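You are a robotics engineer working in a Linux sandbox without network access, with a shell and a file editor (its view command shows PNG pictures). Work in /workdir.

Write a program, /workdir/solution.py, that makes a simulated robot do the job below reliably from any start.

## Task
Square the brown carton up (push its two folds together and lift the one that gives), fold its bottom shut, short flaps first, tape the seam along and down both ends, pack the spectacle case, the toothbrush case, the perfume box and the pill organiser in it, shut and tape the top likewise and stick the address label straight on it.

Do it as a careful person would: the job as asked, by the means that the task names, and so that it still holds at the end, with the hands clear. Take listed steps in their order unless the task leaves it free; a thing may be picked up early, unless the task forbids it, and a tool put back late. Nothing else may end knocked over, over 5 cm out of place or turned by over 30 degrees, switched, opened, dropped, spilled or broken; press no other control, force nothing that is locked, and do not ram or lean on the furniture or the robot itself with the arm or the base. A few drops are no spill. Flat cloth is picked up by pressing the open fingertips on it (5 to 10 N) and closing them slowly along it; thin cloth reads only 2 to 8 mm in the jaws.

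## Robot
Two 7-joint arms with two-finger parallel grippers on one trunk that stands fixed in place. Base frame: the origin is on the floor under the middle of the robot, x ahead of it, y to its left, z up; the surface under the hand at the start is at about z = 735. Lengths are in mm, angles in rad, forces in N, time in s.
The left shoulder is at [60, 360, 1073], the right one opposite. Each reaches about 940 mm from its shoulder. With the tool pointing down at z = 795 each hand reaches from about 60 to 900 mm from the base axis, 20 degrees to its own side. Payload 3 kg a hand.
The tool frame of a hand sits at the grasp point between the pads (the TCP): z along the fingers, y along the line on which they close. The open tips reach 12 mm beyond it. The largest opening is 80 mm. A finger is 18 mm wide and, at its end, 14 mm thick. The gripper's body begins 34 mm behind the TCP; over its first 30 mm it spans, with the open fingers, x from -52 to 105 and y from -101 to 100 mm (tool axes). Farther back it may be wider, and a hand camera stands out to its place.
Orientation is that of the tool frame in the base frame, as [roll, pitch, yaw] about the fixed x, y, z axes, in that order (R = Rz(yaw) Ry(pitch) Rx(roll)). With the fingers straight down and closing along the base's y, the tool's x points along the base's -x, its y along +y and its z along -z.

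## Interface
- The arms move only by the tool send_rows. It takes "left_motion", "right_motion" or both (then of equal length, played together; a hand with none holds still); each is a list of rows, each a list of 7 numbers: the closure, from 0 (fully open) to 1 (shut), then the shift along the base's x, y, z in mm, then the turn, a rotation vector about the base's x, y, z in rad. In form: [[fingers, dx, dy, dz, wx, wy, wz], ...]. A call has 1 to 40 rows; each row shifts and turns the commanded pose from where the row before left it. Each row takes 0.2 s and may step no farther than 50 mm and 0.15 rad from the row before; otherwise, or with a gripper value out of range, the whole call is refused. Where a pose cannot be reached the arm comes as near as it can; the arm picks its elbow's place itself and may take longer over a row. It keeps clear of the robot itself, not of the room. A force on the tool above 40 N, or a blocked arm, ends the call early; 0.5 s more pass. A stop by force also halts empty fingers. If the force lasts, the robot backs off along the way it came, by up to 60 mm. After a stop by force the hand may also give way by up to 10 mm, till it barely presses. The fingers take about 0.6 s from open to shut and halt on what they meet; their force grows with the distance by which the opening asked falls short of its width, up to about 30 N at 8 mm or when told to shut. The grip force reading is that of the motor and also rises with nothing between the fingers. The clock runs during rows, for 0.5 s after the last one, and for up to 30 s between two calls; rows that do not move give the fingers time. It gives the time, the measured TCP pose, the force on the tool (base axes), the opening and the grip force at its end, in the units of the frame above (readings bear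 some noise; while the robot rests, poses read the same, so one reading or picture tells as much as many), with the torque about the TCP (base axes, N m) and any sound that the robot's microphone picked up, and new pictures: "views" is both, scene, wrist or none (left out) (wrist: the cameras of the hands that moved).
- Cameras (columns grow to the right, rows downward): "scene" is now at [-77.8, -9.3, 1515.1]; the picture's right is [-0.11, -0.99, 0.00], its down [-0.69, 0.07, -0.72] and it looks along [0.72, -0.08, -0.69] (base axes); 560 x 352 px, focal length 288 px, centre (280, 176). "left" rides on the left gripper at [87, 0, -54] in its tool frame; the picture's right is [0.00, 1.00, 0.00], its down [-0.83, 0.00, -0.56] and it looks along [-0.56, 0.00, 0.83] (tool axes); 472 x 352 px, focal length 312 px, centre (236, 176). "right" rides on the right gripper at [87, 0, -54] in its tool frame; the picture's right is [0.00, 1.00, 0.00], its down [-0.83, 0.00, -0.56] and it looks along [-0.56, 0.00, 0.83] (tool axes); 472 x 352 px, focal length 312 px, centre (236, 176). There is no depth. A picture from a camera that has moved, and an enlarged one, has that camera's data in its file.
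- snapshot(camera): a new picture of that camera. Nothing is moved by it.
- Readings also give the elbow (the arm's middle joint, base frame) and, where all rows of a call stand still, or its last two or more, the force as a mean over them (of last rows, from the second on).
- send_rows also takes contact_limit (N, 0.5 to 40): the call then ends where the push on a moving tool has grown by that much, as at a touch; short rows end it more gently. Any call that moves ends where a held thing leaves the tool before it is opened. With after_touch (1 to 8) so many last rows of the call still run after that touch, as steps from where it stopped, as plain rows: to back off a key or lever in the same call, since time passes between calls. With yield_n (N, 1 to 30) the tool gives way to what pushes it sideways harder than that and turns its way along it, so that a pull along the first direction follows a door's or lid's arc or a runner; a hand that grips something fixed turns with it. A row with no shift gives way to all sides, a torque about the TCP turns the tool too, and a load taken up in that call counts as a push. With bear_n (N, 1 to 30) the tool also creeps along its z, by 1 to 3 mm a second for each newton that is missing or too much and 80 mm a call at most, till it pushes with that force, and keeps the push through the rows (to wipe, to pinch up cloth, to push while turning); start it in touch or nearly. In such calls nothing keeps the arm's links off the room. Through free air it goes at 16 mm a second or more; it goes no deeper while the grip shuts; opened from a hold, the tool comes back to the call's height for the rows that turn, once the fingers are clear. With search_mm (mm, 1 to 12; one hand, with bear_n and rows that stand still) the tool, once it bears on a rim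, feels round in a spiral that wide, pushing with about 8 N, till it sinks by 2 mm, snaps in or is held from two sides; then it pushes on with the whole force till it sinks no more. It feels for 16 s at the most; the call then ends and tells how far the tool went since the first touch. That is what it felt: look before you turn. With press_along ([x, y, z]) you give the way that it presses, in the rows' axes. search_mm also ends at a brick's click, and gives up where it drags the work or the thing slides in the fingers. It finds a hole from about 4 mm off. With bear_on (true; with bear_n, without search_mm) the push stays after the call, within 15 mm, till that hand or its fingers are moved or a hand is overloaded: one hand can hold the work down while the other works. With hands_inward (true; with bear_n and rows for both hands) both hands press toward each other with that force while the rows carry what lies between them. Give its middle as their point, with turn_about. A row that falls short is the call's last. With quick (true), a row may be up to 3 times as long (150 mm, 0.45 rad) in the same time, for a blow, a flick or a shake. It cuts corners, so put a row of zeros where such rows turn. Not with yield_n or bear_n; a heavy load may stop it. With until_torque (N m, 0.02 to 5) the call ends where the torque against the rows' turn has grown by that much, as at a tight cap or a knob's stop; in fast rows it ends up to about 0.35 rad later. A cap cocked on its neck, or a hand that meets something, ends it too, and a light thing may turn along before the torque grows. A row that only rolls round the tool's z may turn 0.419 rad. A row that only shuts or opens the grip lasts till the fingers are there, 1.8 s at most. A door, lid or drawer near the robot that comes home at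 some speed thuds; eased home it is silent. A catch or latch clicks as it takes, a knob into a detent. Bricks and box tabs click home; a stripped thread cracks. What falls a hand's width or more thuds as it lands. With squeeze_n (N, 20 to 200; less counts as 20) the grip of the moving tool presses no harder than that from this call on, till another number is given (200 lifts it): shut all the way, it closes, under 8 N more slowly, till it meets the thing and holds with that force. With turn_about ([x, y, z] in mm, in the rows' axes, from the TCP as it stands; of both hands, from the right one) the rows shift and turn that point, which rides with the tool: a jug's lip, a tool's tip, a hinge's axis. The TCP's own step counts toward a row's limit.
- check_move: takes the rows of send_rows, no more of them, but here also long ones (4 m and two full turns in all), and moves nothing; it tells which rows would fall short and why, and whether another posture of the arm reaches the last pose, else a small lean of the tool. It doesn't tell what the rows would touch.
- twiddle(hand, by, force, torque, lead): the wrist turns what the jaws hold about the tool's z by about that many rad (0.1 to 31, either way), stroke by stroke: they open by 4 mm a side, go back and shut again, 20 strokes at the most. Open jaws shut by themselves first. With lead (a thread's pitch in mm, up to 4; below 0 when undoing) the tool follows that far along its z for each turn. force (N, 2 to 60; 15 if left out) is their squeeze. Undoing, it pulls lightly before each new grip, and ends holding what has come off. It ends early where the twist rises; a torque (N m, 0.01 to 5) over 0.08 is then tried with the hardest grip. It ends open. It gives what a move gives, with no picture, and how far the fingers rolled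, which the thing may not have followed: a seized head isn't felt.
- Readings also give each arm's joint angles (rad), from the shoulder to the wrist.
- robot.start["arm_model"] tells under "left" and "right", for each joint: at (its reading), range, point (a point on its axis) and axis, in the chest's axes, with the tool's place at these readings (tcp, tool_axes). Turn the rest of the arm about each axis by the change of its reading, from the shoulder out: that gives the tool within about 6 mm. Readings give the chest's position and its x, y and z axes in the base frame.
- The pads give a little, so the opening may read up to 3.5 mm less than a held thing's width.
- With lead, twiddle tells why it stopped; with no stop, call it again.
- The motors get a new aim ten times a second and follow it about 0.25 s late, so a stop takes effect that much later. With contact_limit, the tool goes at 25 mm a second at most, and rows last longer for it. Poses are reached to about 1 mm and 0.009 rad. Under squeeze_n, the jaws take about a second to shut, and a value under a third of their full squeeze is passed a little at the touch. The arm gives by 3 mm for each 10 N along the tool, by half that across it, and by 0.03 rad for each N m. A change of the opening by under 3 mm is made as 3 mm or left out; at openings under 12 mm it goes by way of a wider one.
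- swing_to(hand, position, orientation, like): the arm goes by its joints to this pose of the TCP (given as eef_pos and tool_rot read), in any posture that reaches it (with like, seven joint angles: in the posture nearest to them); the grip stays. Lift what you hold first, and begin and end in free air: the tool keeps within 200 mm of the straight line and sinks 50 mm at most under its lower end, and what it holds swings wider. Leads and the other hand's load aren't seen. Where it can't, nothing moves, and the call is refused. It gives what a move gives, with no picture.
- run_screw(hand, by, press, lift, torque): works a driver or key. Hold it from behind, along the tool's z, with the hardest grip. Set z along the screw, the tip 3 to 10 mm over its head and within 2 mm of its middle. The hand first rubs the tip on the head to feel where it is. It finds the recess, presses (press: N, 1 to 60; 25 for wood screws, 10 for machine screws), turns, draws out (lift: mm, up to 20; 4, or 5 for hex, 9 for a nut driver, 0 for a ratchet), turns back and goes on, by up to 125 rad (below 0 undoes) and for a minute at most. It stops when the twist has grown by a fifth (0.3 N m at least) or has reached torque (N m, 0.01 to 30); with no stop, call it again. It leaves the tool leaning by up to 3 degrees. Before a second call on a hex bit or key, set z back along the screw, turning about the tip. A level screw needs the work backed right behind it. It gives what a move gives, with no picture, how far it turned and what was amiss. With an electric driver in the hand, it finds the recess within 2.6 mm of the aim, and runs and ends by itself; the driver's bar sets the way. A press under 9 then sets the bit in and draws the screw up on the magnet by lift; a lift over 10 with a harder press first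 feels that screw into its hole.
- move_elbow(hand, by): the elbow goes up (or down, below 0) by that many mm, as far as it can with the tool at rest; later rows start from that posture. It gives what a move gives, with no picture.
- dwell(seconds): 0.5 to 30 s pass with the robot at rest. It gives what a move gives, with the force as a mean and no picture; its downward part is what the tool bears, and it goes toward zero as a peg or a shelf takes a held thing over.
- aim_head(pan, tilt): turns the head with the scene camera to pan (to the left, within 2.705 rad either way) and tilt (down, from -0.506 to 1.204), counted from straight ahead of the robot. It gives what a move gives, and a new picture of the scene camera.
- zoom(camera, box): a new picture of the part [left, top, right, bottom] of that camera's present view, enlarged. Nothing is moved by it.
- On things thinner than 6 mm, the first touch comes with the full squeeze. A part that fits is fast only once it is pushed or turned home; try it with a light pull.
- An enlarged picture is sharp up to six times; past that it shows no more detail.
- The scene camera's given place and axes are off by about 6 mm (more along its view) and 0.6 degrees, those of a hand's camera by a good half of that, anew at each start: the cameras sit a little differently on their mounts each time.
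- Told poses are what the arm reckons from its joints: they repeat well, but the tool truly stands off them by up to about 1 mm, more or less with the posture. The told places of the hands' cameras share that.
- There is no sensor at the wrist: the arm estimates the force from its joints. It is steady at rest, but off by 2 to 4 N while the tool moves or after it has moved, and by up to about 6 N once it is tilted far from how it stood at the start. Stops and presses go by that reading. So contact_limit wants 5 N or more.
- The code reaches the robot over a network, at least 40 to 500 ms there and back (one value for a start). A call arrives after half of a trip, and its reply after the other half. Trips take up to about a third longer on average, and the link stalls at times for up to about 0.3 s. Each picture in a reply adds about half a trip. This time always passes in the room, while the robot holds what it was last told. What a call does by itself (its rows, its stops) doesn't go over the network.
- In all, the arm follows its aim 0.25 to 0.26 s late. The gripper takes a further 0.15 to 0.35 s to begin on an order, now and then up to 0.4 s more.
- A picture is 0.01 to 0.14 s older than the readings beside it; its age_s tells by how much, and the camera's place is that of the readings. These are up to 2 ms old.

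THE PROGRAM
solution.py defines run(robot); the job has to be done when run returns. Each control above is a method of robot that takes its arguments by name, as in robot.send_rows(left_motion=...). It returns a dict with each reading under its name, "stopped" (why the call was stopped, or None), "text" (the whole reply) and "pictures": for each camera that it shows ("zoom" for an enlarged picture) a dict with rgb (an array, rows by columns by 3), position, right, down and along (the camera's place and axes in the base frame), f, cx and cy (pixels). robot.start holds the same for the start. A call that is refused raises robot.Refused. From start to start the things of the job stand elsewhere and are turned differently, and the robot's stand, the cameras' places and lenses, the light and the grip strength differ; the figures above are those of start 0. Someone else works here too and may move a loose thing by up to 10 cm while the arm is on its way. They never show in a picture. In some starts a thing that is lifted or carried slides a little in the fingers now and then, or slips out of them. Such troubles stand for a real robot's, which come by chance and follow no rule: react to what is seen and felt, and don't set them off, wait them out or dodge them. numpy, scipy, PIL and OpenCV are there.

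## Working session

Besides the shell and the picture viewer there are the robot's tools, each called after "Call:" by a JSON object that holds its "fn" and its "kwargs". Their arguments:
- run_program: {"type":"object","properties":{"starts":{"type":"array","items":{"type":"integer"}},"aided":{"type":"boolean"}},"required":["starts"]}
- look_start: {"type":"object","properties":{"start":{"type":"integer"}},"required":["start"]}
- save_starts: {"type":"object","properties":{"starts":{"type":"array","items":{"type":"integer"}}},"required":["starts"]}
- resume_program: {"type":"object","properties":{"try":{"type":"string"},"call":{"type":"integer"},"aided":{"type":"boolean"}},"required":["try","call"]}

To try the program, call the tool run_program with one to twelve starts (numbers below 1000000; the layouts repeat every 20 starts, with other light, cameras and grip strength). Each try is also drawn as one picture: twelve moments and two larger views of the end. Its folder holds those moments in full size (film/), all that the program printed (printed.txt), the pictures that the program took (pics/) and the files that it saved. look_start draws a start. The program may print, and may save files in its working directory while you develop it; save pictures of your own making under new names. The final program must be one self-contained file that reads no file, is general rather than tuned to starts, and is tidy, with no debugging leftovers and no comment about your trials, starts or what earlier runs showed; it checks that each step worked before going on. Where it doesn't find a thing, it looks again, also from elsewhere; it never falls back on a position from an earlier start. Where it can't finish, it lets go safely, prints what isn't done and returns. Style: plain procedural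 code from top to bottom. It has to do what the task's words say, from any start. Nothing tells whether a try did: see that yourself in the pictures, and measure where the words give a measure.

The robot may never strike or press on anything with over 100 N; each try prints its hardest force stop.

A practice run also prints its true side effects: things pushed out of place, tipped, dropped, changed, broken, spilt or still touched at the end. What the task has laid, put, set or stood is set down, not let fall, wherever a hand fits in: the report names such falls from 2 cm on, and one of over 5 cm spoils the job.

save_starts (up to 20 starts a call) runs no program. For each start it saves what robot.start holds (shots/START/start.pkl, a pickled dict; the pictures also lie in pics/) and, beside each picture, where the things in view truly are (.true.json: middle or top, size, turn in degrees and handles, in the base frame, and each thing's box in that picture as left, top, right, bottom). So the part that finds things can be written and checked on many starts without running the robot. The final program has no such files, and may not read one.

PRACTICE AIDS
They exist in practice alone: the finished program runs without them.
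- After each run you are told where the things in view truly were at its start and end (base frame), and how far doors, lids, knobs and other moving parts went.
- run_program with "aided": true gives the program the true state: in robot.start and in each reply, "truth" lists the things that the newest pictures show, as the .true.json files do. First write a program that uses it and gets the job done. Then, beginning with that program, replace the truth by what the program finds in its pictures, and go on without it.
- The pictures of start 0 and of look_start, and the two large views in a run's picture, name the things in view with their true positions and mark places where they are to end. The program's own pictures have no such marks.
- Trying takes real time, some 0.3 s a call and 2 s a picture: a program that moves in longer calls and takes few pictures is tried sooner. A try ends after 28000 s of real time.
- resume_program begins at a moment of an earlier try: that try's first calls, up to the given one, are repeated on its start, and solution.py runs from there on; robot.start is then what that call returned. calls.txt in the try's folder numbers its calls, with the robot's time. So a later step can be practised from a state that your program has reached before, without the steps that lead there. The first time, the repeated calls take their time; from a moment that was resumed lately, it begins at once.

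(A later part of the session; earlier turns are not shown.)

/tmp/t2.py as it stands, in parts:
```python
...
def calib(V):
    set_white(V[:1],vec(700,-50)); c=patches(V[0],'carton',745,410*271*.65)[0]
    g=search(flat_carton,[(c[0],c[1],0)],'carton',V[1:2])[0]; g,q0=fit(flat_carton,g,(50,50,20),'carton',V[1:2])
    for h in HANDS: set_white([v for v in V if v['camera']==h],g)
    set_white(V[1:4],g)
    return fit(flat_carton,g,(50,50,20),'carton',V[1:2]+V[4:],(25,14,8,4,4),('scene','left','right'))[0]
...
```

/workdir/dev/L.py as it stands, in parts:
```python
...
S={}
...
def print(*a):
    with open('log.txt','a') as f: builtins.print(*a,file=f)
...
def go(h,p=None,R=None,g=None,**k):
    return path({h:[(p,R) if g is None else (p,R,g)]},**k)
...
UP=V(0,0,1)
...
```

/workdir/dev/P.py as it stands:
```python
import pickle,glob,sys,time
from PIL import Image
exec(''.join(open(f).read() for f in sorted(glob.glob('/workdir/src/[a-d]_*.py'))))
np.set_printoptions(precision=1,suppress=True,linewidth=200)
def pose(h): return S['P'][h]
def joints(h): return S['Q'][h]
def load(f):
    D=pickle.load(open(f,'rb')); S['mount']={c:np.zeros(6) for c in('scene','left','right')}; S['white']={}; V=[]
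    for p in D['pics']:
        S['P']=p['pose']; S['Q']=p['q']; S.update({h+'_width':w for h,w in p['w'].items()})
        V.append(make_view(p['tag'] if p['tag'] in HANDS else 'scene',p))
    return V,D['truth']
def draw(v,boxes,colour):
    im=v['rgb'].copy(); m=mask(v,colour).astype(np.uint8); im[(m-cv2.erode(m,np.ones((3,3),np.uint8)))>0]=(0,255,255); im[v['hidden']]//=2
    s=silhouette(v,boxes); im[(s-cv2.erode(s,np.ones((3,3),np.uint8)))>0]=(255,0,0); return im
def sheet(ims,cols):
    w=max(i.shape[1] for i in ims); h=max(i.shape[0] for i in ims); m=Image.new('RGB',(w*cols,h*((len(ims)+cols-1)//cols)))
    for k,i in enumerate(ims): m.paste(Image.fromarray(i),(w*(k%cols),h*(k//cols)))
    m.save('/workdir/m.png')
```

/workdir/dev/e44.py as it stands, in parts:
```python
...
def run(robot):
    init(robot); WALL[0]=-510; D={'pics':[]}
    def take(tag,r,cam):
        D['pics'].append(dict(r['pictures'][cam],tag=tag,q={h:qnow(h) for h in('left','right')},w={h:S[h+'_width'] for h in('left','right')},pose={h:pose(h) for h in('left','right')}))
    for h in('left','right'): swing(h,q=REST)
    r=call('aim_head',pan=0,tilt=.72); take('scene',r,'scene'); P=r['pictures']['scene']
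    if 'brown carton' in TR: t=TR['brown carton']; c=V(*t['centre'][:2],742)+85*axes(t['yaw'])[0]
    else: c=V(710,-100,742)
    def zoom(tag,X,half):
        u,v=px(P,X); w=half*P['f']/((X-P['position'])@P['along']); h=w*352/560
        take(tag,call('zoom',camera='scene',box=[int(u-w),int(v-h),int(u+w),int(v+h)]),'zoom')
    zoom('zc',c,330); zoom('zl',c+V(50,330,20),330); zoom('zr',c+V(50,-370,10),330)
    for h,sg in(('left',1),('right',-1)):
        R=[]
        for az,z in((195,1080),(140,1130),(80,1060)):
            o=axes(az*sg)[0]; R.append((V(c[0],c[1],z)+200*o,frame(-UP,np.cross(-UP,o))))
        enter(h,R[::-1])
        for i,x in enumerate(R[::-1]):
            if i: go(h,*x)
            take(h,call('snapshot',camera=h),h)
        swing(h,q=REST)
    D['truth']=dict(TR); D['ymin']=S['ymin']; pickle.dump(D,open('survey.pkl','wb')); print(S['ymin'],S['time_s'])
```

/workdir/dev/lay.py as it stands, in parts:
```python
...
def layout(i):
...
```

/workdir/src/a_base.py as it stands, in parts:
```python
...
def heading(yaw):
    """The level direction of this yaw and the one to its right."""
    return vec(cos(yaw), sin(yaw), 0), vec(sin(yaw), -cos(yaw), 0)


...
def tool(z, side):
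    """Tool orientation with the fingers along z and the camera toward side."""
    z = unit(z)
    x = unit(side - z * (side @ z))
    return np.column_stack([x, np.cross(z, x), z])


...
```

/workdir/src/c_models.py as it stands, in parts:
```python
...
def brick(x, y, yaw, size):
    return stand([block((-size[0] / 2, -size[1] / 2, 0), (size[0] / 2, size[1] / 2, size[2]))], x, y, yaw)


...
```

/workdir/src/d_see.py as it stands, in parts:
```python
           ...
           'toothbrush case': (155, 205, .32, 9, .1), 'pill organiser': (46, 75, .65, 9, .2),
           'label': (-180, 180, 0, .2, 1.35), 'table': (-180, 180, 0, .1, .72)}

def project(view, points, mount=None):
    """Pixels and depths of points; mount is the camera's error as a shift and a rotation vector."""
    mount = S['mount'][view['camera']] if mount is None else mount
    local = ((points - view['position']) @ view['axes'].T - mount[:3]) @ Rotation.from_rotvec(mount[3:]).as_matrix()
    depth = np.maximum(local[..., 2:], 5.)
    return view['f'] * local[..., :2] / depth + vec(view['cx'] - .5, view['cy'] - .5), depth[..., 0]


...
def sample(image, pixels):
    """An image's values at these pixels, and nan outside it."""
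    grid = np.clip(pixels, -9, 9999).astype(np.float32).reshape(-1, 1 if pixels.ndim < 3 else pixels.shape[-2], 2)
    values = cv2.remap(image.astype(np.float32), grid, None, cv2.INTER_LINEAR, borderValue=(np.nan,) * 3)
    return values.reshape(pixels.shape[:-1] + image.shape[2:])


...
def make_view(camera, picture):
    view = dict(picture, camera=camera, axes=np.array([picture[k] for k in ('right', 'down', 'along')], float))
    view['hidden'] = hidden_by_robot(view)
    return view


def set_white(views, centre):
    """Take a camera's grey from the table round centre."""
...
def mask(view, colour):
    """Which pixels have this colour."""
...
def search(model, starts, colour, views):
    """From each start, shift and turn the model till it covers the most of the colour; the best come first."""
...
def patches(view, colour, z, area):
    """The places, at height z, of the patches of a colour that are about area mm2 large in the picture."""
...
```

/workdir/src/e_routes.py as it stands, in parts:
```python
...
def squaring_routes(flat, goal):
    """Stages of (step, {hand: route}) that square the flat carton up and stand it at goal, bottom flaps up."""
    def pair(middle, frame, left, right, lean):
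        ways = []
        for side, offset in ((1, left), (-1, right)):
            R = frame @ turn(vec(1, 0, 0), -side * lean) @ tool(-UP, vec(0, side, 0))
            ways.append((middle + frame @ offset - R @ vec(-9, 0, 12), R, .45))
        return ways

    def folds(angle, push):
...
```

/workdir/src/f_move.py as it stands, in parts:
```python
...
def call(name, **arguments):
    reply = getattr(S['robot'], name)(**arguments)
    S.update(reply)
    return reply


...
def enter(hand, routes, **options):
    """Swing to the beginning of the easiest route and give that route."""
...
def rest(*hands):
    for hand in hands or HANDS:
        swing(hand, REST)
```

```bash
cd /workdir; for i in 1 2 4 6 7; do echo "--- t$i"; cat /tmp/t$i.py; done; cat dev/lay.py; cat dev/fake.py
```

```text
--- t1
exec(open('/workdir/dev/P.py').read())
for f in sorted(glob.glob('/workdir/runs/07[01]*/survey.pkl')):
    t0=time.time(); V,T=load(f); set_white(V[:1],vec(700,-50))
    c=patches(V[0],'carton',745,410*271*.65)[0]
    g=search(flat_carton,[(c[0],c[1],0)],'carton',V[1:2])[0]; g,q0=fit(flat_carton,g,(50,50,20),'carton',V[1:2])
    for h in HANDS: set_white([v for v in V if v['camera']==h],g)
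    set_white(V[1:4],g)
    g2,q=fit(flat_carton,g,(50,50,20),'carton',V[1:2]+V[4:],(25,14,8,4,4),('scene','left','right'))
    t=T.get('brown carton back wall'); tr=vec(*t['centre'][:2])+85*heading(g2[2])[1][:2]*-1
    print(f[18:25],'rough',g[:2]-tr,'%.2f'%q0,'cal',g2[:2]-tr,'yaw %.1f'%(g2[2]-90-T['brown carton inside']['yaw']),'%.2f'%q,*[np.r_[S['mount'][c][:3],np.degrees(S['mount'][c][3:])] for c in('scene','left')],'%.1f'%(time.time()-t0))
    if 'start21' in f: sheet([draw(v,flat_carton(*g2),'carton') for v in [V[1],V[4],V[6],V[8]]],2)
--- t2
exec(open('/workdir/dev/P.py').read())
def calib(V):
    set_white(V[:1],vec(700,-50)); c=patches(V[0],'carton',745,410*271*.65)[0]
    g=search(flat_carton,[(c[0],c[1],0)],'carton',V[1:2])[0]; g,q0=fit(flat_carton,g,(50,50,20),'carton',V[1:2])
    for h in HANDS: set_white([v for v in V if v['camera']==h],g)
    set_white(V[1:4],g)
    return fit(flat_carton,g,(50,50,20),'carton',V[1:2]+V[4:],(25,14,8,4,4),('scene','left','right'))[0]
def find(V,model,colour,z,area,yaws,zoom):
    st=[(p[0],p[1],y) for p in patches(V[0],colour,z,area) for y in yaws]
    R=[fit(model,g,(50,50,30),colour,[V[zoom]]) for g in search(model,st,colour,[V[zoom]])[:3]]
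    return max(R,key=lambda r:r[1]) if R else (np.zeros(3),0)
if __name__=='__main__':
  ims=[]
  for f in sorted(glob.glob('/workdir/runs/07[01]*/survey.pkl')):
    t0=time.time(); V,T=load(f); g=calib(V); out=[]
    for n,size in ITEMS.items():
        z=2 if T[n]['centre'][1]>0 else 3
        p,q=find(V,lambda x,y,a:brick(x,y,a,size),n,735+size[2]/2,size[0]*(size[1]+size[2])*.7,(0,60,120),z)
        out.append('%s %.0f %.2f'%(p[:2]-T[n]['centre'][:2],wrap(p[2]-T[n]['yaw']),q))
    t=T['red tape gun']; p,q=find(V,gun,'gun',764,17000,(-90,),3); out.append('G %s %.0f %.2f'%(p[:2]-t['handles'][0][:2],wrap(p[2]-t['yaw'],360),q))
    if 'start21' in f or 'start28' in f: ims.append(draw(V[3],gun(*p),'gun'))
    t=T['address label']; p,q=find(V,label,'label',810,4500,(0,),2); out.append('L %s %.0f %.2f'%(p[:2]-t['centre'][:2],wrap(p[2]-t['yaw']-90),q))
    if 'start21' in f or 'start28' in f: ims.append(draw(V[2],label(*p),'label'))
    if 'start21' in f: ims+=[draw(v,flat_carton(*g),'carton') for v in [V[1],V[8]]]
    print(f[23:25],' | '.join(out).replace('[ ','[').replace('  ',' '),'%.1f'%(time.time()-t0))
  sheet(ims,2)
--- t4
__name__='x'; exec(open('/tmp/t2.py').read())
from scipy.optimize import minimize
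DATA=[]
for f in sorted(glob.glob('/workdir/runs/07[01]*/survey.pkl')):
    V,T=load(f); calib(V)
    for v in V:
        for c in COLOURS: mask(v,c)
        m=S['mount'][v['camera']]; v['position']=v['position']+m[:3]@v['axes']; v['axes']=Rotation.from_rotvec(m[3:]).as_matrix().T@v['axes']
    DATA.append((V,T))
S['mount']={c:np.zeros(6) for c in S['mount']}
pickle.dump(DATA,open('/tmp/data.pkl','wb'))
def dimfit(make,p0,sp,colour,posefn,vi):
    p=np.array(p0,float)
    for reach in(10,6,4,3,3):
        M=[]
        for V,T in DATA:
            for i in vi:
                v=V[i]; ps=posefn(T); c=project(v,vec(ps[0],ps[1],760))[0]
                if not(30<c[0]<v['rgb'].shape[1]-30 and 20<c[1]<330): continue
                M.append((v,ps,outline(v,stand(make(*p),*ps),colour,reach)))
        def err(x):
            B=make(*x); out=[]
            for v,ps,(e,s,n,b,_) in M:
                A,C=stand(B,*ps).reshape(-1,3)[e.T]; out.append(((project(v,A+(C-A)*s)[0]-b)*n).sum(1))
            return np.concatenate(out)
        p=least_squares(lambda x:np.r_[err(x),(x-p0)/sp],p,loss='cauchy',f_scale=reach/3).x
    e=err(p); print(colour,p,'med %.2f'%np.median(abs(e)),len(e),sum(m[2][4] for m in M)); return p
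for n,size in ITEMS.items():
    dimfit(lambda l,w,h,c:[rounded((-l/2,-w/2,0),(l/2,w/2,h),c)],list(size)+[3],vec(1,1,1,5),n,lambda T:(*T[n]['centre'][:2],T[n]['yaw']),range(2,10))
def G(a0,hw,hh,c,ra,rb,r,rh,x0,y0,x1,y1,p0,p1,q0,q1):
    d=vec(x1-x0,y1-y0,0); L=np.linalg.norm(d); d/=L
    return np.array([rounded((a0,-hw,-hh),(80,hw,hh),c),[vec(ra+r*cos(a),rb+r*sin(a),z) for a in range(0,360,30) for z in(-rh,rh)],rounded((0,-1,-rh),(L,1,rh),.3,(d,np.cross(UP,d),UP),vec(x0,y0,0)),rounded((p0,q0,-29),(p1,q1,-26),.5)])+UP*29
ps=lambda T:(*T['red tape gun']['handles'][0][:2],T['red tape gun']['yaw'])
p=dimfit(G,[-56,11,18,4,132,27,55,24,170,66,250,-25,60,240,-25,20],np.full(16,6.),'gun',ps,range(3,10))
sheet([draw(DATA[k][0][i],stand(G(*p),*ps(DATA[k][1])),'gun') for k,i in((1,3),(8,3),(1,5),(4,4))],2)
--- t6
exec(open('/workdir/dev/P.py').read()); exec(open('/workdir/src/e_routes.py').read()); exec(open('/workdir/dev/lay.py').read())
GUNS={0:(798,-429,-80),1:(811,-301,-89),2:(907,-389,-85),3:(813,-307,-80),4:(791,-360,-74),5:(849,-316,-91),6:(906,-381,-95),7:(813,-407,-80),8:(863,-393,-90),9:(813,-307,-80),10:(874,-373,-97),11:(798,-301,-89),14:(809,-446,-87),16:(813,-307,-80)}
def things(i):
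    T=layout(i); c=T['brown carton']; flat=vec(*(vec(*c['centre'][:2])+85*heading(c['yaw'])[0][:2]),c['yaw']+90); B={}
    for n,(size,_) in ITEMS.items():
        if n in T: B[n[:4]]=brick(*T[n]['centre'][:2],T[n]['yaw'],size)
    if 'address label' in T: B['feed']=feeder(*T['address label']['centre'][:2],T['address label']['yaw']+90)
    if i in GUNS: B['gun']=gun(*GUNS[i])
    return flat,B,c['centre'][1]
if __name__=='__main__':
  for i in range(20):
    flat,B,cy=things(i); C=vec(690,np.clip(cy-75,-95,-20),128); out=[]
    St=squaring_routes(flat,C)
    K={'folds':np.vstack([swept([w for s in St[:6] for w in s[1][h]]) for h in HANDS]),'stand':np.vstack([swept([w for s in St[6:] for w in s[1][h]]) for h in HANDS]),
       'circ':np.array([[C[0]+140*cos(a),C[1]+140*sin(a),745,12] for a in range(0,360,8)]),'flip':np.vstack([swept(turning_route(h,C,C)) for h in HANDS])}
    R=closing_routes(C,True,67); K['top']=np.vstack([swept([w for p in R.values() for w in p.get(h,[])]) for h in HANDS])
    for k,b in K.items():
        bad=['%s %d'%(n,room(b,x)) for n,x in B.items() if room(b,x)<8 and (k!='top' or n in('feed','gun'))]
        if bad: out.append(k+': '+', '.join(bad))
    print(i,C[1],len(B),' | '.join(out))
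--- t7
exec(open('/workdir/dev/P.py').read()); exec(open('/workdir/src/e_routes.py').read()); exec(open('/workdir/src/f_move.py').read())
from multiprocessing import Pool
GUN_POSTURE=vec(1.35,.75,-1.5,1.8,1.86,.91,-1.52)
def job(a):
    up,x,y,psi=a; C=vec(x,y,psi); S['table']=(560,min(y+75,60)-680,450); S['boxes']={'carton':stand([block((-124,-89,0),(124,89,RIM[up]+4))],*C)}
    R=closing_routes(C,up,67*up); c=[plan(h,[[w for p in R.values() for w in p.get(h,[])]])[0] for h in HANDS]
    r=[w for s in taping_routes(C,up,gun_grasp()) for w in s[1]]; ct,q,_=plan('right',[r]); P=dense(r); T=track('right',q,P)[:,0]
    av=np.vstack([np.c_[arm_balls('right',t),ARM_RADII] for t in T[::2]]+[hand_balls(*p)[[6,18,22]] for p in P[::2]])
    ch,qh,_=plan('left',[[hold(C,up,1,0)]],av)
    return '%4.1f %4.1f %4.1f%s %4.1f'%(*np.minimum(c,99),min(ct,99),'*' if abs(q-GUN_POSTURE).max()>.9 else ' ',min(ch,99))
import os; print(os.cpu_count())
with Pool(4) as P:
  for up in(0,1):
    for x in(670,695,720):
        for y in(-110,-80,-50,-20):
            print(up,x,'%4d'%y,' | '.join(P.map(job,[(bool(up),x,y,p) for p in(122,126,130,134)])))
import json,glob,numpy as np
def layout(i):
    T={}
    for f in sorted(glob.glob('/workdir/shots/%d/**/*.true.json'%i,recursive=True)):
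        t=json.load(open(f)); t=t['things'] if isinstance(t,dict) else t
        for x in t: T[x['name']]=x
    if 'brown carton' not in T:
        w=T['brown carton inside']; a=np.radians(w['yaw']+90); T['brown carton']=dict(centre=[w['top'][0]+45*np.cos(a),w['top'][1]+45*np.sin(a),737],yaw=w['yaw'])
    return T
"""offline kinematic stand-in: python3 dev/fake.py script [Cx Cy psi]"""
import sys,builtins,os,numpy as np
from scipy.spatial.transform import Rotation as Rot
class Fake:
    class Refused(Exception): pass
    def __init__(s,M,truth=None,q=None):
        s.M=M; s.q=q or {h:M['REST'].copy() for h in('left','right')}; s.cmd={h:M['chain'](h,s.q[h])[-1] for h in s.q}; s.g={h:0. for h in s.q}; s.truth=truth; s.t=0; s.n=0; s.start=s.state(); s.warn=[]
    def state(s,stop=None):
        r={'time_s':round(s.t,1),'stopped':stop,'text':'','truth':s.truth}
        P=dict(rgb=np.zeros((352,560,3),np.uint8),position=np.array([-78,0,1515.]),right=np.array([0,-1,0.]),down=np.array([-.69,0,-.72]),along=np.array([.72,0,-.69]),f=288,cx=280,cy=176)
        r['pictures']={k:P for k in('scene','left','right','zoom')}
        for h in s.q:
            p,R=s.M['chain'](h,s.q[h])[-1]
            r.update({h+'_eef_pos':p,h+'_tool_rot':Rot.from_matrix(R).as_euler('xyz'),h+'_contact_force':[0,0,0],h+'_ft_torque':[0,0,0],h+'_width':80*(1-s.g[h]),h+'_grasp_force':0,h+'_joint angles':list(s.q[h])})
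        return r
    def send_rows(s,left_motion=None,right_motion=None,**k):
        s.n+=1; M=s.M; T={}
        for h,rows in(('left',left_motion),('right',right_motion)):
            if not rows: continue
            P=[]
            for r in rows:
                p,R=s.cmd[h]; s.cmd[h]=(p+r[1:4],Rot.from_rotvec(r[4:]).as_matrix()@R); P.append(s.cmd[h]); s.g[h]=r[0]
            Q=M['track'](h,s.q[h],P)[:,0]; s.q[h]=Q[-1]; T[h]=Q
            miss=np.linalg.norm(M['chain'](h,Q)[-1][0]-np.array([p for p,R in P]),axis=1).max()
            m=np.minimum(Q-M['LIM'][:,0],M['LIM'][:,1]-Q).min(0); m[3]=min(m[3],Q[:,3].min()-.4)
            y=M['ymin'](Q).min() if h=='right' else 0
            if miss>2 or m.min()<.12 or y<M['WALL'][0]: s.say('call %d %s miss %.0f joint %d margin %.2f ymin %d'%(s.n,h,miss,m.argmin()+1,m.min(),y))
            n=len(rows)
        s.t+=.2*n+.5
        B={h:M['balls'](h,T[h] if h in T else s.q[h][None]) for h in s.q}
        d=np.linalg.norm(B['left'][:,:,None]-B['right'][:,None],axis=-1)-M['RAD'][:,None]-M['RAD']
        if d.min()<15: s.say('call %d arms %.0f balls %s'%(s.n,d.min(),np.unravel_index(d.argmin(),d.shape)[1:]))
        return s.state()
    def say(s,t): s.warn.append(t); builtins.print('  !!',t)
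    def swing_to(s,hand,position,orientation,like):
        s.n+=1; s.t+=3; s.q[hand]=np.array(like); s.cmd[hand]=s.M['chain'](hand,s.q[hand])[-1]; return s.state()
    def __getattr__(s,name):
        def f(**k): s.n+=1; return s.state()
        return f
if __name__=='__main__':
    src=''.join(open('/workdir/dev/'+f).read() for f in('lib0.py','lib1.py'))+''.join(open(f).read() for f in sys.argv[1].split(','))
    M={}; exec(src,M); M['print']=lambda *a:builtins.print(*a) if 'plan' in str(a[0]) else None
    x,y,psi=map(float,sys.argv[2:5]); os.chdir('/tmp')
    T=[dict(name='brown carton',centre=[x,y,871],yaw=psi,tilt=90),dict(name='brown carton inside',top=[x,y,916])]
    if len(sys.argv)>5:
        import json,glob; T=json.load(open(glob.glob('/workdir/shots/14/**/*scene.true.json',recursive=True)[0])); T=T['things'] if isinstance(T,dict) else T
        T=[t for t in T if 'carton' not in t['name']]+[dict(name='brown carton',centre=[x-86.75*np.sin(np.radians(psi)),y+86.75*np.cos(np.radians(psi)),787],yaw=psi,tilt=90)]
    M['run'](Fake(M,T))
```

```bash
cd /workdir; cat dev/lib2.py | cut -c1-240; cat dev/e42.py | cut -c1-240; cat /tmp/t3.py /tmp/t5.py; python3 - <<'E'
exec(open('/workdir/dev/lay.py').read())
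T=layout(0)
for n,t in T.items(): print(n,{k:v for k,v in t.items() if k not in('name','box')})
E
```

```text
def axes(psi): u=rot(UP,psi)@V(1,0,0); return u,np.cross(u,UP)
def reyaw(C,u,C2,psi2,Z0):
    psi=np.degrees(np.arctan2(u[1],u[0])); opts={}
    for h in('left','right'):
        routes=[]
        for turn in((psi2-psi)%180,(psi2-psi)%180-180):
            for side in(1,-1):
                def at(s,dz=0):
                    uu,w=axes(psi+turn*s); return (C+(C2-C)*s+w*side*86.7+UP*(Z0+67+dz),frame(-UP,w))
                r=[at(0,70)]+[at(s) for s in np.linspace(0,1,9)]+[at(1,70)]; routes+=[r,flipped(r)]
        opts[h]=(plan(h,*routes)[0],routes)
    h=min(opts,key=lambda h:opts[h][0]); grip(h,.4); r=enter(h,*opts[h][1])
    go(h,*r[1],step=20); grip(h,1); path({h:r[2:-1]},step=15,turn=.08); grip(h,.4); go(h,*r[-1]); swing(h,q=REST)
sin=lambda a:np.sin(np.radians(a)); cos=lambda a:np.cos(np.radians(a))
GP=28
RG=frame(V(sin(GP),0,-cos(GP)),np.cross(V(sin(GP),0,-cos(GP)),V(1,0,0)))
def gunpose(C,u,Z0,s,h,t,tcp=V(46,0,3),b=0):
    w=np.cross(u,UP); a=-(u*sin(t)+UP*cos(t)); G=np.column_stack([a,np.cross(-w,a),-w])
    return C+u*s+w*b+UP*(Z0+h)+G@(tcp-V(236,-33,0)),G@RG
def others():
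    for n in S['seen']:
        if 'tape' in n and n!='red tape gun' or 'strip' in n: print('   ',TR[n])
OBST=[]
def clearance(h,Q):
    B=balls(h,Q)[...,:11,:]; d=np.full(B.shape[:-2],999.)
    for C,u,half in OBST:
        e=np.abs((B-C)@np.column_stack([u,np.cross(UP,u),UP]))-half
        d=np.minimum(d,(np.linalg.norm(np.clip(e,0,None),axis=-1)-RAD[:11]).min(-1))
    return d
strain0=strain
def strain(h,Q): return strain0(h,Q)+10*np.clip(1-clearance(h,Q)/30,0,None)**2
def holds(C,u,Z0):
    w=np.cross(u,UP); at=lambda a,b,c:C+u*a+w*b+UP*(Z0+c)
    def mid(h,a=20):
        z=-u*cos(52)-UP*sin(52); return at(a,0,h+7.5)-12*z,frame(z,np.cross(z,UP)),0.
    def side(h,a=10):
        z=-w*sin(20)-UP*cos(20); return at(a,68,h+5)-12*z,frame(z,np.cross(z,w)),0.
    return mid,side
def bear(h,n=18): return path({h:[(None,None)]*8},bear_n=n,press_along=[0,0,-1],bear_on=True)
def holds(C,u,Z0):
    w=np.cross(u,UP)
    def hold(a,b,h,az,g,lean):
        o=w*cos(az)+u*sin(az); z=-o*sin(lean)-UP*cos(lean); return C+u*a+w*b+UP*(Z0+h+2+9*sin(lean))-12*z,frame(z,np.cross(z,o)),g
    return lambda h:hold(58,-2,h,42,0,24),lambda h:hold(60,60,h,18,.4,45)
OTHER={'left':[],'right':[]}
GUNB=[((-45,0,0),20),((132,27,0),55),((200,-15,0),30),((236,-33,0),25)]
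def sweep(h,q,route,gun=False):
    P=dense([x[:2] for x in route]); B=balls(h,track(h,q,P)[:,0]); r=RAD
    if gun: B=np.concatenate([B,[[p+R@RG.T@(V(*x)-V(46,0,3)) for x,_ in GUNB] for p,R in P]],1); r=np.r_[r,[x[1] for x in GUNB]]
    return B[::2].reshape(-1,3),np.tile(r,len(B[::2]))
def strain(h,Q):
    c=strain0(h,Q)+10*np.clip(1-clearance(h,Q)/30,0,None)**2
    for B,r in OTHER[h]:
        L=balls(h,Q)[...,:11,:]; d=(np.sqrt(np.clip((L**2).sum(-1)[...,None]-2*L@B.T+(B**2).sum(1),0,None))-r).min(-1)-RAD[:11]
        c=c+10*np.clip(1-d.min(-1)/50,0,None)**2
    return c
PARK=REST+V(.7,0,0,0,0,0,0)
def walls(C,u,Z0):
    w=np.cross(u,UP); out=[]
    for h,sg,P in(('left',1,cam_pose(C+u*123+UP*(Z0-30),-u-UP*.6,np.cross(-u,UP),220)),('right',-1,cam_pose(C-u*123+UP*(Z0-30),u-UP*1.0,-w,210))):
        swing(h,*P); pic=snap(h,'w'+h); a,b=np.meshgrid(np.linspace(-60,60,180),np.linspace(20,-110,195))
        uv=px(pic,(C+u*123.5*sg+UP*(Z0+1.75)+a[...,None]*w+b[...,None]*UP).reshape(-1,3)).reshape(195,180,2).astype('float32')
        import cv2
        im=cv2.remap(pic['rgb'],uv[...,0],uv[...,1],1); im[30::15,:8]=255; out.append(im)
    Image.fromarray(np.hstack(out)).resize((720,390)).save('walls.png')
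def run(robot):
    init(robot); WALL[0]=-510; Z0=921.5; S['g']['left']=0
    C,u,w=box(); g=dict(yaw=-80,handles=[[813,-307,764.]]); bear('left'); OBST.append((C+UP*(Z0-90),u,V(124,89,95)))
    G=rot(UP,g['yaw']); Hd=np.array(g['handles'][0]); R=G@RG; A=52; P=Hd+G@V(A,0,2.5)
    grip('right',.45); enter('right',[(P+UP*150,R),(P,R)])
    path({'right':[(P+UP*30,R),(P,R)]},step=12)
    grip('right',1); tcp=G.T@(pose('right')[0]-Hd); print(tcp,S['right_grasp_force'])
    by('right',[0,0,10],step=3); by('right',[0,0,300],step=25); snap('right','x'); gun()
    gp=lambda s,h,t:gunpose(C,u,Z0,s,h,t,tcp); swing('right',*gp(-160,140,0),posture('right',*gp(-160,140,0),near=q0))
    mid,side=holds(C,u,Z0)
    def to(*W,**k):
        path({'right':[gp(*x) for x in W]},**{'step':8,'turn':.06,**k})
        p,R=pose('right'); X=p+R@RG.T@(V(236,-33,0)-tcp)-C; F=np.array(S['right_contact_force'])
        print(W[-1],'%.1f %.0f F %.1f %.1f T %.2f'%(X@u,X[2]-Z0,F@u,F[2],S['right_ft_torque']@w),'w',S['right_width'],S['right_grasp_force'],extra()[:100])
    T=-25
    to((-160,70,T),(-150,-66,T),step=20); to((-140,-66,T)); to((-126,-62,T),(-124,-35,T),step=4); to((-123,-3,T),step=5); to((-127,14,T),(-121,18,T),(-111,16,T),(-100,11,T+5),step=5); to((-60,11,0))
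    by('left',[0,0,35],step=15); path({'left':[side(35),side(3)]},step=25); bear('left')
    to((60,11,15),(110,11,38),step=12); to((122,12,50),(132,10,56),(137,2,58),(136,-7,58),step=6); to((127,-10,58),(125,-30,58),step=5); to((123,-62,58),step=5); joints('right'); to((170,-50,50),(170,60,45),step=20)
    by('left',UP*60+w*40); swing('left',q=PARK)
    swing('right',*gp(-160,150,0),posture('right',*gp(-160,150,0),near=q0)); snap('right','x'); gun(); enter('right',[(P+UP*300,R),(P,R)])
    go('right',P+UP*12,R,step=25); go('right',P-UP*6,R,contact_limit=6,step=2); grip('right',.4); by('right',UP*150)
    C,u,v=box(); walls(C,u,Z0); flaps()
__name__='x'; exec(open('/tmp/t2.py').read())
ims=[]
for f in sorted(glob.glob('/workdir/runs/07[01]*/survey.pkl'))[1:11:3]:
    V,T=load(f); calib(V); v=V[3]
    light = cv2.GaussianBlur(v['rgb'].astype(np.float32), (0, 0), .8) / S['white']['scene']
    r, g, b = np.log(light + .02).transpose(2, 0, 1); x, y = (2 * r - g - b) / 6 ** .5, (g - b) / 2 ** .5
    sat=np.hypot(x,y); hue=np.degrees(np.arctan2(y,x))
    u=project(v,vec(*T['red tape gun']['centre']))[0].astype(int); sl=np.s_[max(u[1]-65,0):u[1]+135,max(u[0]-190,0):u[0]+150]
    a=np.clip(light*170,0,255).astype(np.uint8)[sl]
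    lv=np.digitize(sat,[.15,.25,.35,.45,.6,.8]); pal=np.array([[0,0,0],[0,0,160],[0,160,255],[0,200,0],[255,255,0],[255,128,0],[255,0,0]],np.uint8)
    hv=np.digitize(hue,[-15,5,15,25,35,47]); ims+=[a,pal[lv][sl],(pal[hv]*(sat>.2)[...,None])[sl]]
sheet(ims,3)
exec(open('/tmp/t4.py').read().split('for n,size in ITEMS')[0])
for n,size in ITEMS.items():
    dimfit(lambda l,w,h:[block((-l/2,-w/2,0),(l/2,w/2,h))],list(size),vec(3,3,3),n,lambda T:(*T[n]['centre'][:2],T[n]['yaw']),range(2,10))
ims=[]
for V,T in DATA:
    v=V[0]; X,Y=np.mgrid[1250:400:-4,650:-900:-4]; uv=project(v,np.stack([X,Y,0*X+735.],-1))[0]
    m=sample(v['table'],uv)>.5; im=np.nan_to_num(sample(v['rgb'],uv)).astype(np.uint8); im[m,2]=255
    _,lab,st,_=cv2.connectedComponentsWithStats(cv2.morphologyEx(m.astype(np.uint8),cv2.MORPH_OPEN,np.ones((3,3),np.uint8)))
    k=1+st[1:,4].argmax(); M=lab==k; t=T['brown carton back wall']['centre']; a=T['brown carton inside']['yaw']; c=vec(*t[:2])-170*heading(a)[0][:2]
    print(c,'near',X[M].min(),X[M].min()-c[0].round(),'left',Y[M].max()-c[1].round(),'right',Y[M].min()-c[1].round(),'gun',vec(*T['red tape gun']['handles'][0][:2])-c.round(),T['red tape gun']['yaw']); ims.append(im)
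sheet(ims[:9],3)
brown carton {'centre': [703.0, -30.0, 737.0], 'size': [240.0, 101.0, 4.0], 'yaw': -99.0, 'tilt': 0, 'foot_top_z': [735.0, 738.0]}
spectacle case {'centre': [616.0, 215.0, 752.0], 'size': [145.0, 52.0, 34.0], 'yaw': -89.0, 'tilt': 0, 'foot_top_z': [735.0, 769.0]}
brown carton inside {'top': [659.0, -24.0, 823.0], 'size': [228.0, 158.0], 'yaw': -99.0}
toothbrush case {'centre': [669.0, -424.0, 748.0], 'size': [185.0, 32.0, 26.0], 'yaw': -88.0, 'tilt': 0, 'foot_top_z': [735.0, 761.0]}
perfume box {'centre': [706.0, 298.0, 753.0], 'size': [85.0, 45.0, 36.0], 'yaw': -166.0, 'tilt': 0, 'foot_top_z': [735.0, 771.0]}
pill organiser {'centre': [606.0, -430.0, 746.0], 'size': [125.0, 34.0, 22.0], 'yaw': 81.0, 'tilt': 0, 'foot_top_z': [735.0, 757.0]}
address label {'centre': [848.0, 165.0, 810.0], 'size': [76.0, 114.0, 0.0], 'yaw': -89.0, 'tilt': 0, 'foot_top_z': [809.0, 811.0]}
brown carton back bottom flap {'centre': [585.0, -184.0, 747.0], 'handles': [[545.0, -218.0, 747.0]], 'moves': 'turns', 'axis': [-0.15, -0.99, 0.0], 'pivot': [627.0, -191.0, 747.0], 'now': 0.0, 'shut_open': [90.0, 0.0]}
brown carton back wall {'centre': [678.0, -198.0, 747.0], 'moves': 'turns', 'axis': [-0.99, 0.15, 0.0], 'pivot': [660.0, -317.0, 745.0], 'now': 178.0, 'shut_open': [90.0, 0.0]}
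brown carton back top flap {'centre': [770.0, -212.0, 747.0], 'handles': [[805.0, -218.0, 747.0]], 'moves': 'turns', 'axis': [0.15, 0.99, 0.0], 'pivot': [728.0, -206.0, 747.0], 'now': 0.0, 'shut_open': [90.0, 0.0]}
brown carton front bottom flap {'centre': [610.0, -16.0, 737.0], 'handles': [[582.0, 27.0, 737.0]], 'moves': 'turns', 'axis': [0.15, 0.99, 0.0], 'pivot': [653.0, -23.0, 737.0], 'now': 0.0, 'shut_open': [90.0, 0.0]}
brown carton left bottom flap {'centre': [619.0, 18.0, 744.0], 'handles': [[581.0, -4.0, 745.0]], 'moves': 'turns', 'axis': [-0.15, -0.99, 0.03], 'pivot': [662.0, 11.0, 744.0], 'now': 0.0, 'shut_open': [90.0, 0.0]}
label feeder {'centre': [874.0, 165.0, 772.0], 'size': [120.0, 118.0, 75.0], 'yaw': -89.0, 'tilt': 0, 'foot_top_z': [735.0, 810.0]}
brown carton left wall {'centre': [708.0, 4.0, 744.0], 'moves': 'turns', 'axis': [-0.99, 0.15, 0.0], 'pivot': [696.0, -80.0, 745.0], 'now': 2.0, 'shut_open': [90.0, 0.0]}
brown carton front top flap {'centre': [796.0, -44.0, 737.0], 'handles': [[830.0, -50.0, 737.0]], 'moves': 'turns', 'axis': [-0.15, -0.99, 0.0], 'pivot': [753.0, -38.0, 737.0], 'now': 0.0, 'shut_open': [90.0, 0.0]}
brown carton left top flap {'centre': [797.0, -9.0, 744.0], 'handles': [[832.0, -14.0, 744.0]], 'moves': 'turns', 'axis': [0.15, 0.99, -0.03], 'pivot': [755.0, -3.0, 744.0], 'now': 0.0, 'shut_open': [90.0, 0.0]}
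```

```bash
cd /workdir; cat > src/g_look.py <<'E'
# ---------------------------------------------------------------- finding things

def head_view():
    S['head'] = make_view('scene', call('snapshot', camera='scene')['pictures']['scene'])
    return S['head']


def zoom_view(place, z, half):
    """An enlarged picture of the head camera that spans half mm to either side of a place."""
    pixel, depth = project(S['head'], vec(place[0], place[1], z))
    whole = vec(*S['head']['rgb'].shape[1::-1]) / 2
    size = whole * min(half * S['head']['f'] / depth / whole[0], 1)
    middle = np.clip(pixel, size, 2 * whole - size)
    return make_view('scene', call('zoom', camera='scene', box=np.r_[middle - size, middle + size].astype(int).tolist())['pictures']['zoom'])


def hand_view(hand):
    return make_view(hand, call('snapshot', camera=hand)['pictures'][hand])


def views_round(hand, place, bearings):
    """A hand's pictures of a place, taken from above at these (bearing toward its own side, height)."""
    outs = [heading(bearing if hand == 'left' else -bearing)[0] for bearing, _ in bearings]
    route = [(vec(place[0], place[1], z) + 200 * out, tool(-UP, out), 0.) for out, (_, z) in zip(outs, bearings)]
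    enter(hand, [route])
    views = []
    for waypoint in route:
        go(hand, waypoint)
        views.append(hand_view(hand))
    rest(hand)
    return views


def looks(name):
    """How a loose thing looks: its model, colour, height, area in a picture and the yaws to try."""
    if name in ITEMS:
        (length, width, height), rounding = ITEMS[name]
        return (lambda x, y, yaw: brick(x, y, yaw, (length - rounding, width - rounding, height)),
                name, TABLE + height / 2, .7 * length * (width + height), (0, 60, 120))
    return {'flat carton': (flat_carton, 'carton', TABLE + 8, 72000, (0,)), 'gun': (gun, 'gun', TABLE + GUN_HEIGHT, 17000, (-90, 30, 150)),
            'label': (label, 'label', TABLE + LABEL_HEIGHT, 4500, (0,))}[name]


def best_fit(name, views, near):
    """The place that fits a thing best in these views, with its match; it is tried near a place and on all patches of its colour."""
    model, colour, z, area, yaws = looks(name)
    starts = [(*spot[:2], yaw) for spot in patches(views[0], colour, z, area) for yaw in yaws] + [near] * (len(near) == 3)
    fits = [fit(model, guess, (50, 50, 30), colour, views) for guess in search(model, starts, colour, views)[:2]]
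    return max(fits, key=lambda result: result[1], default=(near, 0))


def sightings(name, hands):
    """Ever wider looks for a thing, as (views, where it may be)."""
    _, colour, z, area, _ = looks(name)
    if name in S['place']:
        yield [zoom_view(S['place'][name], z, 150 + area ** .5 * .7)] + [hand_view(hand) for hand in hands], S['place'][name]
    rest(*hands) if hands else None
    for spot in patches(head_view(), colour, z, area):
        yield [zoom_view(spot, z, 150 + area ** .5 * .7)], spot[:2]
    for hand, y in (('left', 250), ('right', -250), ('left', 0), ('right', 0)):
        if S['closure'][hand] < 1 and hand != S['holding']:
            views = views_round(hand, (760, y), [(180, 1100)])
            if hand not in S['white']:
                set_white(views, vec(700, y))
            yield views, (760, y)


def locate(name, *hands):
    """Find a loose thing with the head camera and those of these hands, and note where it is."""
    for views, near in sightings(name, hands):
        place, match = best_fit(name, views, near)
        if match > .5:
            return note(name, place)
    raise RuntimeError('the %s is not to be seen' % name)


def note(name, place):
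    S['place'][name] = place
    S['boxes'][name] = (brick(*place, ITEMS[name][0]) if name in ITEMS else
                        {'flat carton': flat_carton, 'gun': gun, 'label': feeder}[name](*place))
    return place


def table_edges(view, centre):
    """The table's near, right and left edge."""
    x, y = np.mgrid[400:1000:4, centre[1] - 900:centre[1] + 700:4]
    pixels = project(view, np.stack([x, y, 0 * x + TABLE], -1))[0]
    top = (sample(mask(view, 'table') & ~view['hidden'], pixels) > .5).astype(np.uint8)
    top = cv2.morphologyEx(top, cv2.MORPH_OPEN, np.ones((3, 3), np.uint8))
    rows = top[:, 75:310].mean(1)
    near = int(np.argmax(rows > .4 * rows.max()))
    columns = top[near + 3:near + 60].mean(0) > .25
    gaps = ~columns & (np.abs(y[0] - centre[1]) > 330)
    return x[near, 0], y[0, :225][np.r_[0, np.flatnonzero(gaps[:75])].max()], y[0, 310 + np.argmax(gaps[310:])]
E
cat > /tmp/t8.py <<'E'
__name__='x'; exec(open('/tmp/t2.py').read()); exec(open('/workdir/src/g_look.py').read())
ims=[]
for f in sorted(glob.glob('/workdir/runs/07[01]*/survey.pkl')):
    V,T=load(f); g=calib(V); e=table_edges(V[0],g); print(g,e,e[1]-g[1],e[2]-g[1])
    v=V[0]; X,Y=np.mgrid[1250:400:-4,650:-900:-4]; uv=project(v,np.stack([X,Y,0*X+735.],-1))[0]
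    m=sample(v['table'],uv)>.5; im=np.nan_to_num(sample(v['rgb'],uv)).astype(np.uint8); im[m,2]=255
    im[abs(X-e[0])<3]=(255,0,0); im[abs(Y-e[1])<3]=(255,0,0); im[abs(Y-e[2])<3]=(255,0,0); ims.append(im)
sheet(ims,3)
E
python3 /tmp/t8.py
```

```text
[ 689.1 -114.9   -8.7] (np.float64(552.0), np.float64(-722.9065120714516), np.float64(293.09348792854837)) -608.0 408.0
[700.3 -31.2   7.5] (np.float64(552.0), np.float64(-635.221452006835), np.float64(472.77854799316503)) -604.0 504.00000000000006
[717.2 -69.8  13.1] (np.float64(604.0), np.float64(-673.7679043343278), np.float64(418.2320956656722)) -604.0 488.00000000000006
[736.7 -31.9  -0.3] (np.float64(552.0), np.float64(-635.8800978808582), np.float64(472.1199021191418)) -604.0 503.99999999999994
[702.3 -25.1  -1.6] (np.float64(552.0), np.float64(-633.057471389811), np.float64(470.942528610189)) -608.0 496.00000000000006
[659.8 -26.2   1. ] (np.float64(556.0), np.float64(-638.2366751576061), np.float64(313.7633248423939)) -612.0 340.00000000000006
[721.9 -95.9  13.7] (np.float64(600.0), np.float64(-699.8564070613288), np.float64(420.1435929386712)) -604.0 516.0
[ 736.4 -132.3   -0.1] (np.float64(552.0), np.float64(-736.3300413447232), np.float64(287.6699586552768)) -604.0000000000001 419.9999999999999
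[ 751.1 -106.7    1.2] (np.float64(608.0), np.float64(-710.7080877137394), np.float64(421.29191228626064)) -604.0 528.0
[736.  -31.9   0.2] (np.float64(552.0), np.float64(-635.8626540627597), np.float64(468.1373459372403)) -604.0 500.00000000000006
[ 697.  -103.6    4.6] (np.float64(604.0), np.float64(-707.5535355889721), np.float64(344.44646441102793)) -604.0 448.00000000000006
```

View /workdir/m.png

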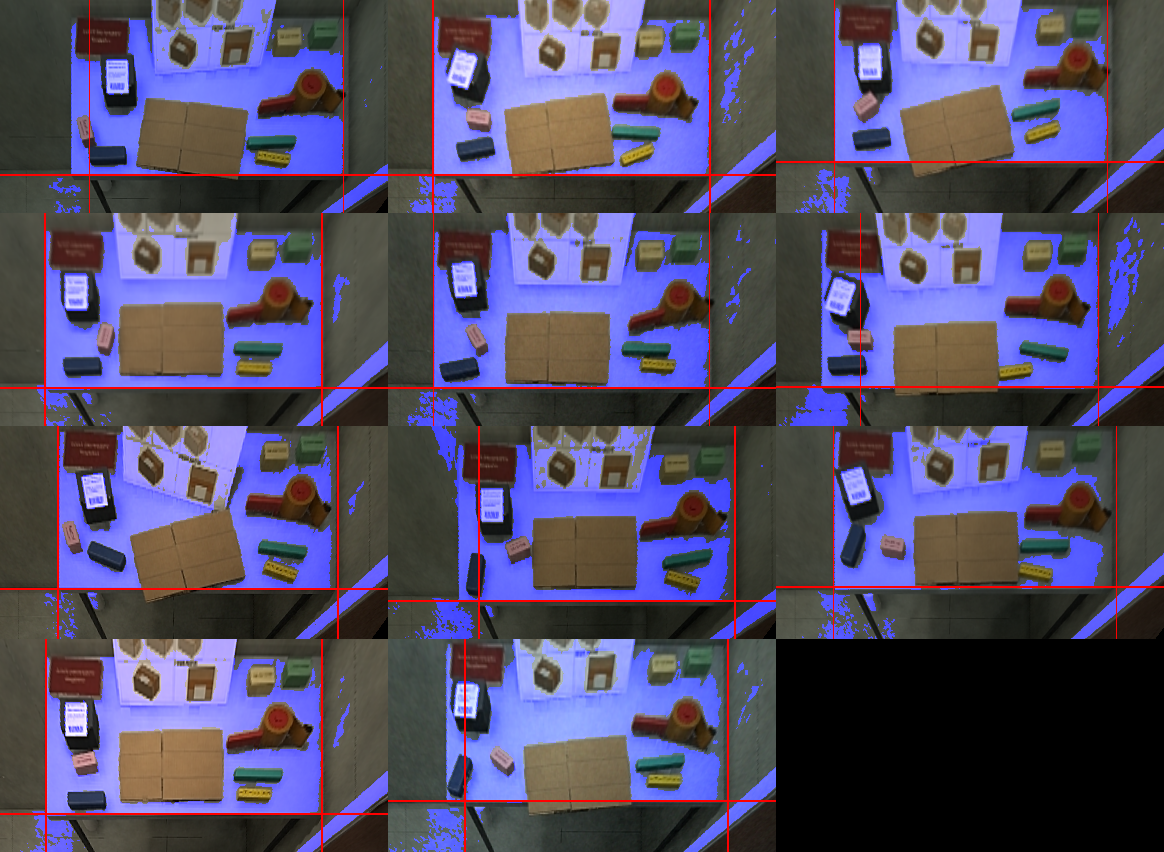

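```bash
cd /workdir; python3 - <<'E'
s=open('src/g_look.py').read()
i=s.index('def table_edges')
s=s[:i]+'''def table_edges(view, centre):
    """The table's near, right and left edge, where its top stands out most from the floor."""
    def edge(profile, places):
        return places[3 + np.nanargmax(profile[6:] - profile[:-6])]

    x, y = np.arange(420., 1050, 4), centre[1] + np.arange(-800., 800, 4)
    points = np.stack([*np.meshgrid(x, y, indexing='ij'), np.full((len(x), len(y)), TABLE)], -1)
    grey = np.nan_to_num(sample(view['rgb'].min(2), project(view, points)[0]))
    near = edge(np.percentile(grey[:, 80:280], 70, axis=1), x)
    across = np.percentile(grey[(x > near + 10) & (x < near + 300)], 70, axis=0)
    return near, edge(across[:120], y[:120]), edge(across[:270:-1], y[:270:-1])
'''
open('src/g_look.py','w').write(s)
s=open('src/d_see.py').read()
s=s.replace(", 'table': (-180, 180, 0, .1, .72)}","}")
open('src/d_see.py','w').write(s)
E
sed -i "s/m=sample(v\['table'\],uv)>.5; //; s/; im\[m,2\]=255//; s/print(g,e,e\[1\]-g\[1\],e\[2\]-g\[1\])/print(g,np.array(e),e[2]-e[1])/" /tmp/t8.py; python3 /tmp/t8.py
```

```text
[ 689.1 -114.9   -8.7] [ 544.  -734.9  373.1] 1108.0
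[700.3 -31.2   7.5] [ 544.  -635.2  464.8] 1100.0
[717.2 -69.8  13.1] [ 592.  -685.8  422.2] 1108.0
[736.7 -31.9  -0.3] [ 548.  -635.9  472.1] 1108.0
[702.3 -25.1  -1.6] [ 544.  -637.1  474.9] 1112.0
[659.8 -26.2   1. ] [ 544.  -634.2  473.8] 1108.0
[721.9 -95.9  13.7] [ 592.  -683.9  424.1] 1108.0
[ 736.4 -132.3   -0.1] [ 544.  -732.3  375.7] 1108.0
[ 751.1 -106.7    1.2] [ 888.  -522.7  365.3] 888.0
[736.  -31.9   0.2] [ 544.  -631.9  460.1] 1092.0
[ 697.  -103.6    4.6] [ 592.  -683.6  424.4] 1108.0
```

```bash
cd /workdir; python3 - <<'E'
s=open('src/g_look.py').read()
s=s.replace("x, y = np.arange(420., 1050, 4), centre[1] + np.arange(-800., 800, 4)","x, y = centre[0] + np.arange(-280., 280, 4), centre[1] + np.arange(-800., 800, 4)")
s=s.replace("near = edge(np.percentile(grey[:, 80:280], 70, axis=1), x)","near = edge(np.percentile(grey[:70, 80:280], 70, axis=1), x)")
s=s.replace("np.nanargmax","np.argmax")
open('src/g_look.py','w').write(s)
E
python3 /tmp/t8.py
```

```text
[ 689.1 -114.9   -8.7] [ 541.1 -734.9  373.1] 1108.0
[700.3 -31.2   7.5] [ 544.3 -635.2  464.8] 1100.0
[717.2 -69.8  13.1] [ 593.2 -685.8  422.2] 1108.0
[736.7 -31.9  -0.3] [ 544.7 -635.9  472.1] 1108.0
[702.3 -25.1  -1.6] [ 542.3 -637.1  470.9] 1108.0
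[659.8 -26.2   1. ] [ 543.8 -634.2  473.8] 1108.0
[721.9 -95.9  13.7] [ 593.9 -683.9  424.1] 1108.0
[ 736.4 -132.3   -0.1] [ 540.4 -732.3  375.7] 1108.0
[ 751.1 -106.7    1.2] [ 591.1 -686.7  421.3] 1108.0
[736.  -31.9   0.2] [ 544.  -631.9  460.1] 1092.0
[ 697.  -103.6    4.6] [ 593.  -683.6  424.4] 1108.0
```

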